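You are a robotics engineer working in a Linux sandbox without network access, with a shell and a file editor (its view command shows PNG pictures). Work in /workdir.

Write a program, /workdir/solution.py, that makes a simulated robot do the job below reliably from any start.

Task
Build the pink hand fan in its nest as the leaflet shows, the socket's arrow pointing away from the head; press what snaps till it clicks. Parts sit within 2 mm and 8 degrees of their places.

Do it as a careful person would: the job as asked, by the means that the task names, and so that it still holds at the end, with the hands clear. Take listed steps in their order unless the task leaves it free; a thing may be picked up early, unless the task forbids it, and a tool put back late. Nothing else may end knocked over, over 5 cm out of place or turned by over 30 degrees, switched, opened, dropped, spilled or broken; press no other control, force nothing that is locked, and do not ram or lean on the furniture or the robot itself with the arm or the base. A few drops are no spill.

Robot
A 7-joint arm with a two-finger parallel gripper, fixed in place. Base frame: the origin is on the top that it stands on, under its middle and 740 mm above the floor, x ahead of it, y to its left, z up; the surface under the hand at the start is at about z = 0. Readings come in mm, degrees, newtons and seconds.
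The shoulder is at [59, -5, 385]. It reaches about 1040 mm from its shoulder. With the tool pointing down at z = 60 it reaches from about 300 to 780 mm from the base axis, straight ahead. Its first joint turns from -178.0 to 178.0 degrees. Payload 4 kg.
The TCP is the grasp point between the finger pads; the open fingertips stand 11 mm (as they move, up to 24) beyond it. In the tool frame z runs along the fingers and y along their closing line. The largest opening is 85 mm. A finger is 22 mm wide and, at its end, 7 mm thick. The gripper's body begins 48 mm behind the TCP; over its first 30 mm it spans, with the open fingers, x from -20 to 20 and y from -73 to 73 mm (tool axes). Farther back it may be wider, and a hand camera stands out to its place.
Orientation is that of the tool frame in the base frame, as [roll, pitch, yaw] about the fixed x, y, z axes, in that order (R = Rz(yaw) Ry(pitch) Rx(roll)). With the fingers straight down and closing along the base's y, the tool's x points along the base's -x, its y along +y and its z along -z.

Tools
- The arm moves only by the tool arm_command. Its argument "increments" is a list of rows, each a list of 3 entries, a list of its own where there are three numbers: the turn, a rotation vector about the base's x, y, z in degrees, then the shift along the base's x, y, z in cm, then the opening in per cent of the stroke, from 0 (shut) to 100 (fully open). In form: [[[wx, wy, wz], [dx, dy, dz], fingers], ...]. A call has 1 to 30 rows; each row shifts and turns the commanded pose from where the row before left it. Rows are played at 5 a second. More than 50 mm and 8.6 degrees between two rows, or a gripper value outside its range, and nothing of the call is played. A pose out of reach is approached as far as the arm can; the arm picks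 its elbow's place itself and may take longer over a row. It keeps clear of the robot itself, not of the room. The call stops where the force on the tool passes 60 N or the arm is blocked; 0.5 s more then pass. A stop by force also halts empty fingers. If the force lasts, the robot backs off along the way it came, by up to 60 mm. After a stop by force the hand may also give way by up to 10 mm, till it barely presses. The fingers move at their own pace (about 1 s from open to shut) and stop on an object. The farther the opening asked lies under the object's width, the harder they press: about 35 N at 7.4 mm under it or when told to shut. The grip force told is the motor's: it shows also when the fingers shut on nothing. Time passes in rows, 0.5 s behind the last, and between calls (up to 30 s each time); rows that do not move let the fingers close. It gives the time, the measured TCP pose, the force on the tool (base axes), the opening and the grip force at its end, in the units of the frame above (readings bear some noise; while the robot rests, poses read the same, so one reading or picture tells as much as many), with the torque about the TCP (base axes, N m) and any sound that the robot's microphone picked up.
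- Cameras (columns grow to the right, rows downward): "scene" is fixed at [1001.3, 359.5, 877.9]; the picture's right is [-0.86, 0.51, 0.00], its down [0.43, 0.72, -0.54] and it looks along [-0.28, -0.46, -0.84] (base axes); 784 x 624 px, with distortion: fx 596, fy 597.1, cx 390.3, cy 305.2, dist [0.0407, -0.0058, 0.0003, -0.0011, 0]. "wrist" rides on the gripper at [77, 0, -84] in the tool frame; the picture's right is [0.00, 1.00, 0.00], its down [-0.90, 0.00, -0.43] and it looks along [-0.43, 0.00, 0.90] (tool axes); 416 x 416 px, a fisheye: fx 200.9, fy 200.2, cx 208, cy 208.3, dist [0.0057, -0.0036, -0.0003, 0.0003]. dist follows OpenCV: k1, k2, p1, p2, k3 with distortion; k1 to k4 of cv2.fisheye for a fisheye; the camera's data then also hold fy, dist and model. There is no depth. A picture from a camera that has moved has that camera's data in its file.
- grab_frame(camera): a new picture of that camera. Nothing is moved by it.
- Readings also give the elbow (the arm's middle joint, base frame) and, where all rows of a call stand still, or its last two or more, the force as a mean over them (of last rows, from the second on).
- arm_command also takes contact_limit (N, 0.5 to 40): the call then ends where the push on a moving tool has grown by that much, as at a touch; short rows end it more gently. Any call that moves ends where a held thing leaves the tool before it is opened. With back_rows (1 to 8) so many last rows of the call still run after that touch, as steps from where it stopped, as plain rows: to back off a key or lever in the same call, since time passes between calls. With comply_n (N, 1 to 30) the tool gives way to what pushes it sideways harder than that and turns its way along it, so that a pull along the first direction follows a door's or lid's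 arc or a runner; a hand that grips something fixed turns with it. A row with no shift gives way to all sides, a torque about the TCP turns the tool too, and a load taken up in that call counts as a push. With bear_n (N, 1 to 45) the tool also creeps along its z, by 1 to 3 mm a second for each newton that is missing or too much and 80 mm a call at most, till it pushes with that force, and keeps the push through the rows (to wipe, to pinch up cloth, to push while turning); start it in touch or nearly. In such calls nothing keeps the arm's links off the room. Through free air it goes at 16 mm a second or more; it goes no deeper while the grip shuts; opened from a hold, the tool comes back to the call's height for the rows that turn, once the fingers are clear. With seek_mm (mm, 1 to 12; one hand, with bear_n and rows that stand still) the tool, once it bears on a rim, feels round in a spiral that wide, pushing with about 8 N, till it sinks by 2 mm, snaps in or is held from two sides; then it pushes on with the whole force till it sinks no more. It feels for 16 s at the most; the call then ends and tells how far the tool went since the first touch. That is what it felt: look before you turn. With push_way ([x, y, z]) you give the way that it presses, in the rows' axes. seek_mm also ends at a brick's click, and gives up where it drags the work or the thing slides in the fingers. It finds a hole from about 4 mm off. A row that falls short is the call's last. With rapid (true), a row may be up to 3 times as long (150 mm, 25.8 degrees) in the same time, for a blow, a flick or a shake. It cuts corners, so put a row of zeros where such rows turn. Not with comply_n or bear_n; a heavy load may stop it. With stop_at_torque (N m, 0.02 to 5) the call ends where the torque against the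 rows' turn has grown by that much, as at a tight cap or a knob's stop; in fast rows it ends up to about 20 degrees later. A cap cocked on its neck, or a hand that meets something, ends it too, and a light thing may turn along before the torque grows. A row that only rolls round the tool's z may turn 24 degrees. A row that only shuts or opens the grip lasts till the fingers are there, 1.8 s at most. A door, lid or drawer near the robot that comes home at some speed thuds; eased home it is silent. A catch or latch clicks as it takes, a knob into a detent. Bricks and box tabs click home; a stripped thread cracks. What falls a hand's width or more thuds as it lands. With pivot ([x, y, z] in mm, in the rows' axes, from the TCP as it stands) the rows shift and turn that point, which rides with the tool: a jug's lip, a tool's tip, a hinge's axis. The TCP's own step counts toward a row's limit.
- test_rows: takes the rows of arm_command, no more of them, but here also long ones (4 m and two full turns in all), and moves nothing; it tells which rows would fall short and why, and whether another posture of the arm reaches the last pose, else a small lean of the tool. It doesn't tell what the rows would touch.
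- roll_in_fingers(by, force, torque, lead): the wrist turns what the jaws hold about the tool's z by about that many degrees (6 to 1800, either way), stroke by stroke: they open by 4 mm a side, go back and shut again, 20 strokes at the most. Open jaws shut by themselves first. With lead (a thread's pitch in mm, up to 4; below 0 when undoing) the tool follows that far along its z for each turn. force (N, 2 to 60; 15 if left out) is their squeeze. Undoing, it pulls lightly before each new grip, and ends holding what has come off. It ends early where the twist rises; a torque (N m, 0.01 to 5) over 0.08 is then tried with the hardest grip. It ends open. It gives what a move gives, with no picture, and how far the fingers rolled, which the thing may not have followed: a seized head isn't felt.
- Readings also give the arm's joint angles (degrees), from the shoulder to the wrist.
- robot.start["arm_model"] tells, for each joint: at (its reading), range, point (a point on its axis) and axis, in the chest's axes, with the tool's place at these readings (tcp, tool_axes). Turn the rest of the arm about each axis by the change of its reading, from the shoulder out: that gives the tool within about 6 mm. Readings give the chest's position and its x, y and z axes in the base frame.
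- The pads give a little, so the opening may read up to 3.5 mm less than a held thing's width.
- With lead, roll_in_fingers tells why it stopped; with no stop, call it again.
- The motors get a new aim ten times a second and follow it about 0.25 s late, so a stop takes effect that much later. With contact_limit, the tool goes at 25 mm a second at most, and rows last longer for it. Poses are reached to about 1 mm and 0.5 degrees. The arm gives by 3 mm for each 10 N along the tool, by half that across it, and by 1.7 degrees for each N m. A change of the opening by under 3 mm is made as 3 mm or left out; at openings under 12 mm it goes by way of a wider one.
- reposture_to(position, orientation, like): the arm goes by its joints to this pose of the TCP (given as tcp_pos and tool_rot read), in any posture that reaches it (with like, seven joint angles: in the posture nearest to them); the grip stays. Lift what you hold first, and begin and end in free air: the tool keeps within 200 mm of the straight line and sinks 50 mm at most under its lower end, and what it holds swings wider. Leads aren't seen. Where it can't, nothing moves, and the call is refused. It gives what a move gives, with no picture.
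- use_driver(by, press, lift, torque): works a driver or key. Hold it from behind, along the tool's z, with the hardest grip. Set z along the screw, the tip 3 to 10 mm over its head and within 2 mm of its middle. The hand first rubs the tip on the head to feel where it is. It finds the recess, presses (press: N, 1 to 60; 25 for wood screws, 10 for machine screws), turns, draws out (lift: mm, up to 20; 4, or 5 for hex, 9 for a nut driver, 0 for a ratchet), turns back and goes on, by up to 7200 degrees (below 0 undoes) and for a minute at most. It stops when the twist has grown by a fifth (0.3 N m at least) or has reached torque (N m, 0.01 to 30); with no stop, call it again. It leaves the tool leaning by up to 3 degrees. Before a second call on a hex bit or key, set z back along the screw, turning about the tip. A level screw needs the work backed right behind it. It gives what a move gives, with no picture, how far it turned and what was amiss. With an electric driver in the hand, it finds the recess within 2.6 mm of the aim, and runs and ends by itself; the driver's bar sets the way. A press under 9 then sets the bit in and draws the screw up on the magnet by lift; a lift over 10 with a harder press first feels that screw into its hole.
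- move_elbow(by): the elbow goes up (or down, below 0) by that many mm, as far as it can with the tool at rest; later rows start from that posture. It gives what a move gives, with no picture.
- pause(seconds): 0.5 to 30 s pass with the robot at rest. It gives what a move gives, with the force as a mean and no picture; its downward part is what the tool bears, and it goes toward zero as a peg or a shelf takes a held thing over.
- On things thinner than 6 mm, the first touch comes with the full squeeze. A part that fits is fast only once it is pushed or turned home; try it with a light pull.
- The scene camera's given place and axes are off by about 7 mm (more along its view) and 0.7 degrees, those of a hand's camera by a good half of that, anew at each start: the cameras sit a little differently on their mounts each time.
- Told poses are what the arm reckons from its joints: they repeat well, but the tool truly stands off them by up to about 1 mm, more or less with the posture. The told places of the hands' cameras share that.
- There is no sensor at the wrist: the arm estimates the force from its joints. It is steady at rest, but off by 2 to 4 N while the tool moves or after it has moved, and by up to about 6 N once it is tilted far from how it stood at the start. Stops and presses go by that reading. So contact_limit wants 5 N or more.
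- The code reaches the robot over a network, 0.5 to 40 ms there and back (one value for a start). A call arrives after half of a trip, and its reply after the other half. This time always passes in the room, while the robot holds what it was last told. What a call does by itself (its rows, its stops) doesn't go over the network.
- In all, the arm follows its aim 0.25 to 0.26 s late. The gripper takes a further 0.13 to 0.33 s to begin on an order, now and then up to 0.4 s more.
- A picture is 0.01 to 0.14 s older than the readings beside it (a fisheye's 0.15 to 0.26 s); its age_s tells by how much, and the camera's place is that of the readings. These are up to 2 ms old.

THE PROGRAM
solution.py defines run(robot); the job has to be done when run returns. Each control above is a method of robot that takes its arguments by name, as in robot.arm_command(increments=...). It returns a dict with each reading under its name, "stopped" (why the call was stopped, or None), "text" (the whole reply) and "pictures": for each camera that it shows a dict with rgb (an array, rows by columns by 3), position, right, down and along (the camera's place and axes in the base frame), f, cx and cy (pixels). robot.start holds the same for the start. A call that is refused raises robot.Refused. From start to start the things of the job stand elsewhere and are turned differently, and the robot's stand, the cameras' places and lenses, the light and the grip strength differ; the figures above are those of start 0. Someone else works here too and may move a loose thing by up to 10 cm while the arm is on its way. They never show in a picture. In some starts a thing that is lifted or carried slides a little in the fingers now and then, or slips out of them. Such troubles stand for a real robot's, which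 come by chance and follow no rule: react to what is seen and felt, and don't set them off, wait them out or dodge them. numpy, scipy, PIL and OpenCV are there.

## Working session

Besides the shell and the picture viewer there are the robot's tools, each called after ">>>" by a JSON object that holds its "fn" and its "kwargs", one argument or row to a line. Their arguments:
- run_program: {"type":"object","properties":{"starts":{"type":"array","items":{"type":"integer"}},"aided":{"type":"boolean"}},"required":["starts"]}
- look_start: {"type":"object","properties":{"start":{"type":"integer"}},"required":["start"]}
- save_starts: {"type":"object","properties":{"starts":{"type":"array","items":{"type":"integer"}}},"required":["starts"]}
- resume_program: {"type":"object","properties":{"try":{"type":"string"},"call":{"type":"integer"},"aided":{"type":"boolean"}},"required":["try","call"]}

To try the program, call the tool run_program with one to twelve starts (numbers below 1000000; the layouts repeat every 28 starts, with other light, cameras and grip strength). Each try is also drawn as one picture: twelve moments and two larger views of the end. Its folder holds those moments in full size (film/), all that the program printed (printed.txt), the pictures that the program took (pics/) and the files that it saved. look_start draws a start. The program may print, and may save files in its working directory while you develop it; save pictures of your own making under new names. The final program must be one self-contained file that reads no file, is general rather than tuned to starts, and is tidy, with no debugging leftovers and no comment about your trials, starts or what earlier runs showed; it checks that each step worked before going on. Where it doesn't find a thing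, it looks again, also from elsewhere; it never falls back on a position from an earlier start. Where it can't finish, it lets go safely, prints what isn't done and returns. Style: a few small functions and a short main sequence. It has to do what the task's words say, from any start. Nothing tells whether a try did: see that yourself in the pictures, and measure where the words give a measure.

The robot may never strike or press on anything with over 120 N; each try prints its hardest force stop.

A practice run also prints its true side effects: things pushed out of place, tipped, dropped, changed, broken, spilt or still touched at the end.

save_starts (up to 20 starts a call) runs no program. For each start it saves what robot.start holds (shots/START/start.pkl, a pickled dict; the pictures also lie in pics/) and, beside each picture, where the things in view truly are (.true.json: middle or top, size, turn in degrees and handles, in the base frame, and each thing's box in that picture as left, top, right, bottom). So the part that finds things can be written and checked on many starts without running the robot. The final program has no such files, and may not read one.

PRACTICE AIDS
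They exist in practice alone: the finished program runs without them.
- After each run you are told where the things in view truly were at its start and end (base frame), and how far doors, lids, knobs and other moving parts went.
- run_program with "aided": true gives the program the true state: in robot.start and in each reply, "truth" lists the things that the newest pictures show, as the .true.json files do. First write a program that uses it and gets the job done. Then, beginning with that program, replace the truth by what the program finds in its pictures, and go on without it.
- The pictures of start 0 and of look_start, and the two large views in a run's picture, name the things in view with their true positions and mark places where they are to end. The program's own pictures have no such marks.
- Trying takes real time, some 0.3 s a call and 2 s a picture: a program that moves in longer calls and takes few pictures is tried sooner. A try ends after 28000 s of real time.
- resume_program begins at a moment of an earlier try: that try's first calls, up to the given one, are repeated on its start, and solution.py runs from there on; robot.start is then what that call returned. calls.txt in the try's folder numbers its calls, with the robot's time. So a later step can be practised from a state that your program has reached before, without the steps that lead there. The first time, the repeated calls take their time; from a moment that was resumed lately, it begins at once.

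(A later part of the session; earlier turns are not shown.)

View /workdir/dev/tmp.png

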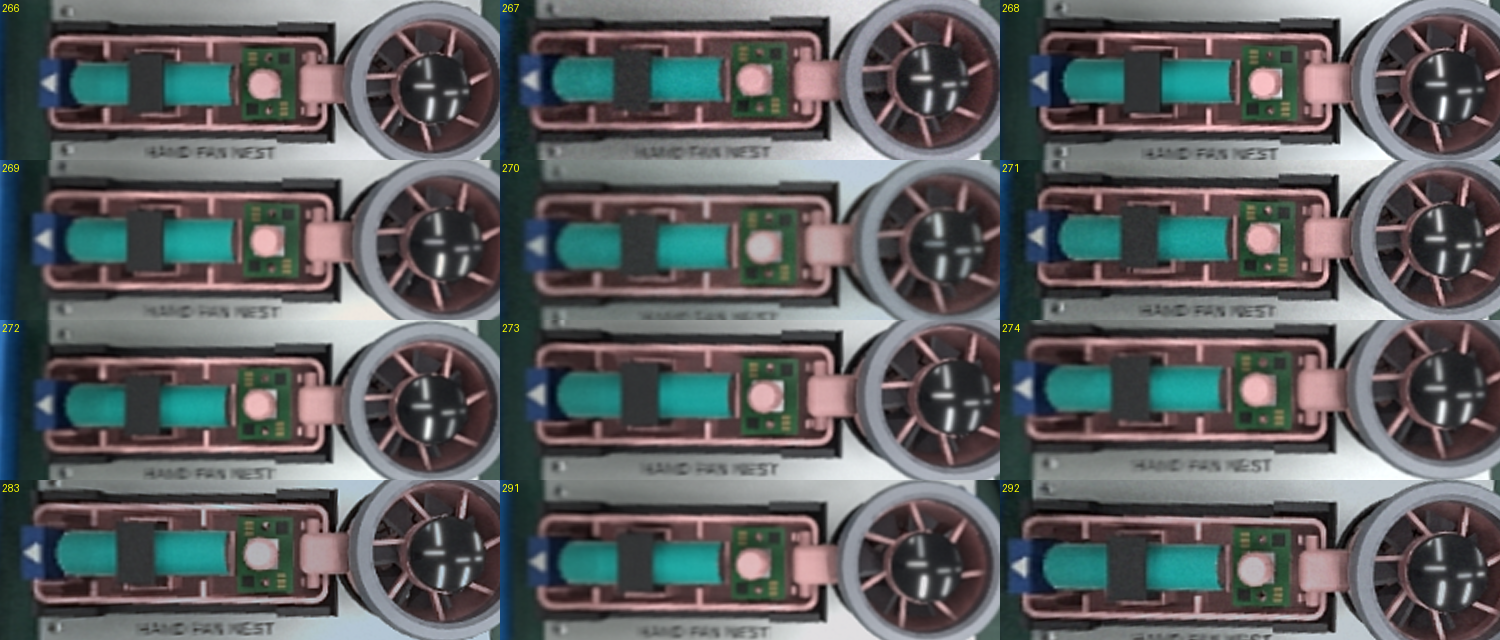

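```bash
cd /workdir && sed -n 1,420p solution.py
```

```text
"""Builds the hand fan in its nest, in the order of the leaflet.

Lengths are in mm, angles in degrees. A part's own frame has its origin under its middle, x towards
the fan's head and z up; the nest's frame is that of the seated handle shell, at table height.
A pose of a thing is [x, y, z, yaw]. A pose of the hand is [x, y, z, yaw, lean], taken at the TCP:
yaw is the side on which the camera rides, and a positive lean lowers the camera.
"""
from dataclasses import dataclass, replace
from functools import partial
from itertools import product, takewhile

import cv2
import numpy as np
from scipy.optimize import least_squares
from scipy.spatial.transform import Rotation as Rot

SHOULDER = np.array([60.0, 0.0, 385.0])
WRIST_TO_TCP = 309.5
WRIST_RANGE = (252.0, 724.0)   # distances from shoulder to wrist at which the arm works well
STROKE = 85.0
CAMERA_AHEAD = 77.0            # from the TCP along the tool's x
TRAY_FLOOR, TRAY_RIM = 4.0, 14.0
HIGH_Z = 370.0                 # TCP height at which the hand passes over the leaflet
LOOK_Z = 90.0                  # TCP height at which open fingertips clear the whole fan
LOOSE_TOP = 38.0               # height of the nest's cradle and of the loose parts, but for the housing
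HEAD_X = 96.5                  # from the middle of the shell to the axis of the head
# The turns and the shifts by which a part that rests on the rim of its seat is tried again.
TWISTS = (1, 2, *range(-1, -13, -1), *range(2, 13), 0)
DABS = sorted(product(1.3 * np.arange(-3, 4), (-1.2, 0, 1.2)),
              key=lambda shift: np.hypot(shift[0], 1.5 * shift[1] - 0.7))[:17] + [(0, 0)]


class Failed(Exception):
    """A step did not work."""


class Missed(Failed):
    """A try did not work, but another may."""


class Lost(Missed):
    """The part has left the hand."""


# ---------------------------------------------------------------- shapes and parts

def disc(r, x=0.0):
    a = np.linspace(0, 2 * np.pi, 48, endpoint=False)
    return np.stack([x + r * np.cos(a), r * np.sin(a)], 1)


def box(length, width, x=0.0, y=0.0, r=0.0):
    a = np.radians(np.linspace(0, 90, 7) + 90 * np.arange(4)[:, None])
    corners = np.array([[1, 1], [-1, 1], [-1, -1], [1, -1]]) * [length / 2 - r, width / 2 - r]
    return (corners[:, None] + r * np.stack([np.cos(a), np.sin(a)], -1)).reshape(-1, 2) + [x, y]


def edge(shape, top, foot=None, hole=False, where=None):
    """Points on a wall's outline as rows of x, y, normal x, normal y, top z and foot z."""
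    ring = np.vstack([shape, shape[:1]])
    run = np.r_[0, np.cumsum(np.linalg.norm(np.diff(ring, axis=0), axis=1))]
    n = int(np.clip(run[-1] / 1.5, 32, 160))

    def at(s):
        return np.stack([np.interp(s, run, c) for c in ring.T], 1)

    s = (np.arange(n) + 0.5) * run[-1] / n
    along = at(s + 0.6) - at(s - 0.6)
    size = np.linalg.norm(along, axis=1)
    normal = along[:, ::-1] / size[:, None] * ([-1, 1] if hole else [1, -1])
    rows = np.column_stack([at(s), normal, np.full(n, top), np.full(n, top if foot is None else foot)])
    return rows[(size > 1.17) & (True if where is None else where(*at(s).T))]


def roller_edge(length, r):
    """The outline of a cylinder that lies along x."""
    rows = edge(box(length, 2 * r), r)
    rows[:, 4:] += np.sqrt(np.maximum(r * r - rows[:, 1:2] ** 2, 0))
    return rows


@dataclass(eq=False)
class Part:
    name: str
    patches: list           # how it looks from above: (outline, height, colours), the first being its body
    edges: list             # outlines for the fine fit
    width: float = 0.0      # between the fingers
    grip: float = 0.0       # height of the fingertips when it is held for fitting
    low: float = 0.0        # the lowest that the fingertips may go beside it
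    seat: tuple = ()        # x and z of its origin in the nest
    height: float = 0.0
    period: int = 0         # it looks the same after this turn; 0 if it is round
    marks: tuple = ()       # bright points that show which way it faces
    around: str = 'tray navy table'
    snaps: bool = False
    firm: bool = False      # it sits firmly enough in the fingers to be pushed home with them
    slide: float = 0.0      # the way that it sinks by itself, where the fingers can't follow
    room: float = 12.0      # how much wider than it the fingers come down on it
    spare: float = 4.0      # how far the fingers may open at its seat
    lean: int = 0           # the most that the hand may lean while fitting it
    turns: tuple = (0,)     # the yaws of the hand against the part with which it may be fitted
    askew: int = 15         # the most that the fingers may stand askew when they only fetch it
    ledge: bool = False     # the fingertips are set down on it, at the height of the grip
    feel: tuple = ()        # the gap and the height at which the fingertips rest on it, unless shut on its top
    setback: float = 0.0    # how far behind it the hand stands to look at it
    fallen: bool = False    # this is no more than the rough outline of a part that lies anyhow
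    host: 'Part' = None     # the part in which it is seated, unless that is the nest

    @property
    def faces(self):
        """Whether it matters which way it is turned."""
        return bool(self.period or self.marks)

    @property
    def flat(self):
        return self.height < radius(self)

    @property
    def size(self):
        return max(2 * radius(self), self.height)

    @property
    def thickness(self):
        return min(self.width, self.height)

    @property
    def long(self):
        return radius(self) > 31

    @property
    def colour(self):
        return self.patches[0][2].split()[0]


HANDLE = box(120, 40, r=6)
ROUND = dict(turns=range(-90, 91, 5), askew=90, setback=CAMERA_AHEAD)
NEST = Part('nest', [(box(220, 90, 31.5), 12, 'grey'), (box(130, 54), 12, 'black')],
            [edge(box(220.3, 90.6, 31.5), 8, where=lambda x, y: x > -55),
             edge(disc(28.6, HEAD_X), 19.5, 8, hole=True),
             edge(box(200, 53.6), 25, 8, where=lambda x, y: abs(x) < 33)], period=360)
SHELL = Part('handle shell', [(HANDLE, 13, 'pink')],
             [edge(HANDLE, 13, where=lambda x, y: abs(y) > 10)],
             width=40, grip=3, low=1.5, feel=(31, 13), seat=(0, 25), height=13, period=360, lean=20, spare=10,
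             marks=[(x, s * y, 12) for x, y in ((-36, 14.5), (9, 16.5)) for s in (-1, 1)])
BLOCK = Part('socket block', [(box(8, 20), 19, 'navy'), (box(6, 9), 19, None)],
             [edge(box(8, 20), 19, 1.5), edge(np.array([[2.9, -4.3], [2.9, 4.3], [-3.6, 0]]), 19)],
             width=20, grip=13.5, low=3, host=SHELL, seat=(-53.3, 26.5), height=19, period=360,
             around='tray table', marks=[(2.3, -2.5, 19), (2.3, 2.5, 19)])
CELL = Part('battery cell', [(box(65, 18), 9, 'teal')], [roller_edge(65, 9)],
            width=17.7, grip=4.5, low=4, host=SHELL, seat=(-13.5, 26.3), height=18, period=180, slide=7.8, setback=45,
            around='tray navy table black')
CLIP = Part('cell clip', [(box(14, 24), 15, 'black')], [edge(box(14, 24), 14.5, 12)],
            width=24, grip=8.5, low=3, host=SHELL, seat=(-13.6, 32.5), height=15, period=180, snaps=True, firm=True)
BOARD = Part('switch board', [(box(23, 31), 1.6, 'green table brass'), (box(13, 13), 8, 'grey brass')],
             [edge(box(23, 31), 1.2, -0.5), edge(box(12, 12), 6.8)],
             width=12, grip=3.6, low=3, host=SHELL, seat=(34.2, 34.3), height=11, period=180, feel=(16, 4.2))
BUTTON = Part('button cap', [(disc(6), 9.5, 'pink')], [edge(disc(5.5), 9.5, -0.5)],
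              width=11.7, grip=4, low=2, host=SHELL, seat=(34.2, 41.5), height=11, snaps=True, firm=True,
              turns=range(-90, 91, 5), askew=90)
HOUSING = Part('head housing', [(disc(27.9), 54, 'pink'), (disc(17), 54, None)],
               [edge(disc(24), 50, hole=True), edge(disc(10.6), 28),
                edge(box(40, 15.2, -30), 37.5, where=lambda x, y: abs(x + 37) < 3)],
               width=55, grip=41, low=39.5, feel=(46, 54), seat=(HEAD_X, 8), height=54, lean=12, spare=10,
               turns=(-90, 90), askew=90, setback=CAMERA_AHEAD,
               marks=[(x, y, 37.5) for x in (-44, -41, -38) for y in np.arange(-8, 8.5)])
MOTOR = Part('motor', [(disc(7.7), 22, 'grey pink'), (disc(3), 22, None)], [edge(disc(7.5), 22)],
             width=15.8, grip=14.5, low=8, host=HOUSING, seat=(HEAD_X, 25.7), height=29, slide=5.3, spare=1.7,
             **ROUND)
IMPELLER = Part('impeller', [(disc(21), 9, 'grey black'), (disc(9), 9, 'grey')], [edge(disc(6.1), 17)],
                width=13.5, grip=8.5, low=9.5, ledge=True, host=HOUSING, seat=(HEAD_X, 40), height=17,
                snaps=True, firm=True, **ROUND)
GRILLE = Part('front grille', [(disc(26), 4, 'pink grey'), (disc(22), 4, 'tray navy table grey black'),
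                               (disc(15), 4, None), (disc(12.4), 8, 'pink')],
              [edge(disc(23), 4, hole=True), edge(disc(12.4), 8)],
              width=24.2, grip=4, low=4.5, ledge=True, feel=(16, 8), host=HOUSING, seat=(HEAD_X, 58), height=8,
              spare=7, **ROUND)
CAP = Part('display cap', [(disc(12), 7, 'black grey')], [edge(disc(12), 7, 4)],
           width=23.8, grip=3.5, low=2, host=GRILLE, seat=(HEAD_X, 61), height=8, snaps=True, spare=7, **ROUND)
RING = Part('front ring', [(disc(29.5), 9, 'grey'), (disc(23), 9, 'tray navy table black')], [edge(disc(28.1), 10)],
            width=56.8, grip=6.5, low=6.5, feel=(46, 10), host=HOUSING, seat=(HEAD_X, 58.5), height=10,
            snaps=True, spare=10, **ROUND)
COVER = Part('handle cover', [(HANDLE, 16, 'pink')],
             [edge(box(116, 38.7, 1, r=6), 16, where=lambda x, y: x < 50), edge(disc(6.5, 34.2), 16, hole=True)],
             width=40, grip=8, low=6.5, host=SHELL, seat=(0, 33), height=18, period=360, lean=12,
             snaps=True, firm=True, spare=10, marks=[(-34.2, 0, 18)])
STEPS = [SHELL, BLOCK, CELL, CLIP, BOARD, BUTTON, HOUSING, MOTOR, IMPELLER, GRILLE, CAP, RING, COVER]

TABLE = np.array([60.0, 85.0, 77.0])
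PINKNESS = np.array([1.0, -0.85, 0.0])
COLOURS = {
    'table': [TABLE, (40, 60, 55), (80, 108, 98)],
    'tray': [(48, 114, 182), (75, 135, 205), (105, 155, 220), (28, 85, 140)],
    'pink': [(245, 190, 192), (200, 150, 153), (120, 85, 87), (128, 100, 118), (60, 38, 41), (225, 205, 208)],
    'navy': [(42, 72, 128), (20, 43, 90), (62, 90, 150)],
    'teal': [(45, 160, 152), (25, 125, 118)],
    'green': [(55, 110, 65), (34, 78, 47)],
    'black': [(64, 66, 69), (36, 37, 39)],
    'grey': [(145, 149, 157), (102, 109, 123), (122, 128, 126), (215, 220, 222)],
    'brass': [(215, 180, 70), (150, 130, 80)],
}


def wrap(angle, period=360):
    return (angle + period / 2) % period - period / 2


def turned(points, yaw):
    """Points turned about the z axis."""
    points = np.array(points, float)
    c, s = np.cos(np.radians(yaw)), np.sin(np.radians(yaw))
    points[..., :2] = points[..., :2] @ [[c, s], [-s, c]]
    return points


def placed(points, pose):
    return turned(points, pose[3]) + pose[:3]


def apart(a, b):
    """The distance as seen from above."""
    return np.linalg.norm(np.asarray(a)[..., :2] - np.asarray(b)[..., :2], axis=-1)


def after(part):
    return STEPS[STEPS.index(part) + 1:]


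def radius(part):
    return np.linalg.norm(part.patches[0][0], axis=1).max()


def hand_rotation(yaw, lean):
    return Rot.from_euler('xyz', [180, lean, yaw], degrees=True)


def tip_length(gap):
    """How far the fingertips stand beyond the TCP."""
    return np.interp(gap, [12.5, 26, 42.2, 53, 64.4, 75, 85], [23.8, 23.6, 21.9, 20.1, 17.5, 14.5, 10.8])


# ---------------------------------------------------------------- seeing

def colour_features(rgb):
    r, g, b = np.log(np.moveaxis(np.asarray(rgb, np.float32), -1, 0) + 12)
    return np.stack([r - g, 1.3 * (b - g), 0.45 * g], -1)


PALETTE = colour_features([c for shades in COLOURS.values() for c in shades])
PALETTE_NAMES = np.array([name for name, shades in COLOURS.items() for _ in shades])


def white_balance(rgb):
    """Gains that bring the green table top to its known colour."""
    pixels = cv2.blur(rgb, (3, 3)).reshape(-1, 3).astype(float)
    r, g, b = pixels.T
    return TABLE / np.median(pixels[(g > 1.15 * r) & (g < 2 * r) & (g > 0.98 * b) & (g < 1.5 * b) & (g > 25)], 0)


class View:
    """A picture, the camera that took it and, for the wrist camera, the hand that is in its way."""

    def __init__(self, picture, reading=None, mount=np.zeros(6), gains=None):
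        self.picture, self.reading = picture, reading
        self.gains = white_balance(picture['rgb']) if gains is None else gains
        self.rgb = (picture['rgb'] * self.gains).astype(np.float32)
        self.given = Rot.from_matrix(np.array([picture[k] for k in ('right', 'down', 'along')], float).T)
        self.remount(mount)

    def remount(self, mount):
        """Corrects the camera's place by a turn and a shift in its own axes."""
        self.origin = self.picture['position'] + self.given.apply(mount[3:])
        self.axes = (self.given * Rot.from_rotvec(mount[:3], degrees=True)).as_matrix()

    def project(self, points):
        x, y, z = np.moveaxis((points - self.origin) @ self.axes, -1, 0)
        p, k = self.picture, self.picture['dist']
        if p['model'] == 'fisheye':
            r = np.hypot(x, y) + 1e-9
            t = np.arctan2(r, z)
            scale = t * np.polyval([*k[3::-1], 1], t * t) / r
        else:
            z = np.maximum(z, 0.7 * np.hypot(x, y))
            scale = np.polyval([k[1], k[0], 1], (x * x + y * y) / z ** 2) / z
        return np.stack([p['cx'] + p['f'] * x * scale, p['cy'] + p['fy'] * y * scale], -1)

    def shows(self, points):
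        """Which points are in the picture and not behind the fingers."""
        h, w = self.rgb.shape[:2]
        off = self.project(points) - [w / 2, h / 2]
        if self.reading is None:
            return np.all(abs(off) < [w / 2 - 2, h / 2 - 2], -1)
        seen = np.linalg.norm(off, axis=-1) < w / 2 - 4
        tool = Rot.from_euler('xyz', self.reading['tool_rot'], degrees=True).as_matrix()
        eye, ray = (self.origin - self.reading['tcp_pos']) @ tool, (points - self.origin) @ tool
        gap = self.reading['finger_gap']
        for face in (11, -11):
            share = (face - eye[0]) / np.minimum(ray[..., 0], -1e-6)
            _, y, z = np.moveaxis(eye + np.minimum(share, 1)[..., None] * ray, -1, 0)
            seen &= (share > 1) | (z > tip_length(gap) + 3) | ((abs(y) < gap / 2 - 2) & (z > -30))
        return seen

    def sample(self, pixels):
        pixels = pixels.astype(np.float32)
        return cv2.remap(self.rgb, pixels[..., 0], pixels[..., 1], cv2.INTER_CUBIC).clip(0)

    def colours(self, points):
        """The names of the colours at a grid of points."""
        rgb = self.sample(self.project(points))
        nearest = np.argmax(colour_features(rgb) @ PALETTE.T - 0.5 * (PALETTE ** 2).sum(1), -1)
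        names = np.where((rgb / self.gains).min(-1) > 200, 'glare', PALETTE_NAMES[nearest])
        return np.where(self.shows(points), names, '')


def coloured(names, colours):
    """Which of the named colours are among those wanted. Glare may be either of the pale ones."""
    return np.isin(names, colours.split() + ['glare'] * ('pink' in colours or 'grey' in colours))


def grid(centre, z, half, step):
    a = np.arange(-int(half / step), int(half / step) + 1) * step
    return np.stack(np.broadcast_arrays(centre[0] + a, centre[1] + a[:, None], z), -1)


def stencil(part, yaw, slant, half, step):
    """Masks of a part from above, each with the colours that belong there.

    What lies 1 mm under the top of its body is seen shifted by slant.
    """
    top = part.patches[0][1]

    def fill(shape, heights, grow):
        points = np.vstack([turned(shape, yaw) + (top - z) * slant for z in heights])
        mask = np.zeros((2 * half + 1,) * 2, np.uint8)
        cv2.fillConvexPoly(mask, cv2.convexHull(np.int32((points / step + half) * 16)), 1, shift=4)
        kernel = cv2.getStructuringElement(cv2.MORPH_ELLIPSE, (2 * abs(grow) + 1,) * 2)
        return (cv2.dilate if grow > 0 else cv2.erode)(mask, kernel) > 0

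    body = part.patches[0][0]
    masks = [(fill(body, (0, top), 4) & ~fill(body, (0, top), 1), part.around)]
    for shape, z, colours in part.patches:
        masks = [(mask & ~fill(shape, [z], 0), names) for mask, names in masks] + [(fill(shape, [z], -1), colours)]
    return [(np.float32(mask / max(mask.sum(), 1)), colours) for mask, colours in masks if colours]


def match(view, part, centre, spread, step=1.0):
    """The likeliest pose of an upright part within spread of centre, and its score from 0 to 1."""
    top = part.patches[0][1]
    slant = (view.origin[:2] - centre[:2]) / view.origin[2]
    half = int((radius(part) + top * np.linalg.norm(slant)) / step) + 6
    points = grid(centre, TRAY_FLOOR + top, spread + half * step, step)
    names = view.colours(points)
    maps = {colours: np.float32(coloured(names, colours)) for _, colours in stencil(part, 0, slant, half, step)}
    best = 0.0, None
    for yaw in range(0, max(part.period, 1), 6 if half * step > 45 else 10):
        score = cv2.blur(np.prod([cv2.matchTemplate(maps[colours], mask, cv2.TM_CCORR)
                                  for mask, colours in stencil(part, yaw, slant, half, step)], 0), (3, 3))
        i, j = np.unravel_index(score.argmax(), score.shape)
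        if score[i, j] > best[0]:
            best = score[i, j], np.array([*points[i + half, j + half, :2], 0, yaw])
    return best


def floor_height(view, part, pose):
    """The height of what a part lies on: a tray, the cell's dark rest or the table."""
    rim = edge(*part.patches[0][:2])
    names = view.colours(placed(np.column_stack([rim[:, :2] + 5 * rim[:, 2:4], rim[:, 4]]), pose)[None])
    if coloured(names, 'tray navy').mean() > 0.4:
        return TRAY_FLOOR
    return 3.0 if part is CELL and (names == 'black').mean() > 0.2 else 0.0


def edge_points(view, rows, pose):
    """The outline as this view sees it: a wall that faces the camera ends at its foot."""
    points = placed(rows[:, [0, 1, 4]], pose)
    normals = turned(rows[:, 2:4], pose[3])
    facing = ((view.origin - points)[:, :2] * normals).sum(1) > 0
    points[facing, 2] = pose[2] + rows[facing, 5]
    return points, np.column_stack([normals, 0 * facing])


def measure_edge(view, rows, pose, reach):
    """Finds an outline within reach pixels: its points in the part's frame, the pixels and their normals."""
    points, normals = edge_points(view, rows, pose)
    seen = view.shows(points) & view.shows(points + 2 * normals)
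    if seen.sum() < 3:
        return np.zeros((0, 3)), np.zeros((0, 2)), np.zeros((0, 2))
    points, normals = points[seen], normals[seen]
    pixels = view.project(points)
    along = view.project(points + 0.1 * turned(normals, 90)) - pixels
    along /= np.linalg.norm(along, axis=1, keepdims=True)
    across = turned(along, 90)
    offsets = np.arange(-reach - 1.5, reach + 1.6, 0.25)
    lines = pixels[:, None] + offsets[:, None] * across[:, None]
    profiles = sum(view.sample(lines + k * along[:, None]) ** 1.5 for k in (-1, 0, 1))
    contrast = np.median(profiles[:, offsets < -1].mean(1) - profiles[:, offsets > 1].mean(1), 0)
    slope = (profiles[:, :-6] - profiles[:, 6:]) @ contrast
    offsets = offsets[3:-3]
    i = np.argmax((slope * np.exp(-0.5 * (offsets / (reach + 1)) ** 2))[:, 1:-1], 1) + 1
    before, peak, after = (slope[np.arange(len(i)), i + k] for k in (-1, 0, 1))
    shift = offsets[i] + 0.25 * np.clip(0.5 * (before - after) / np.minimum(before - 2 * peak + after, -1e-6), -2, 2)
    good = (peak > 0.2 * np.median(abs(peak))) & (abs(shift) < reach + 0.3)
    own = turned(points - pose[:3], -pose[3])
    return own[good], (pixels + shift[:, None] * across)[good], across[good]


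def refine(views, part, pose, free=(0, 1, 3), mount=None, reaches=(5, 3, 2, 1.5)):
    """Fits a part's edges in the views, and the camera's mount too if one is given.

    Returns the pose, the mount and the share of the edges that was found where it belongs.
    """
    pose, free = np.array(pose, float), list(free)
    extra = 0 if mount is None else 6

    def unpack(d):
        moved = pose.copy()
        moved[free] += d[:len(free)]
        if extra:
            for view in views:
                view.remount(mount + d[-6:])
        return moved
```

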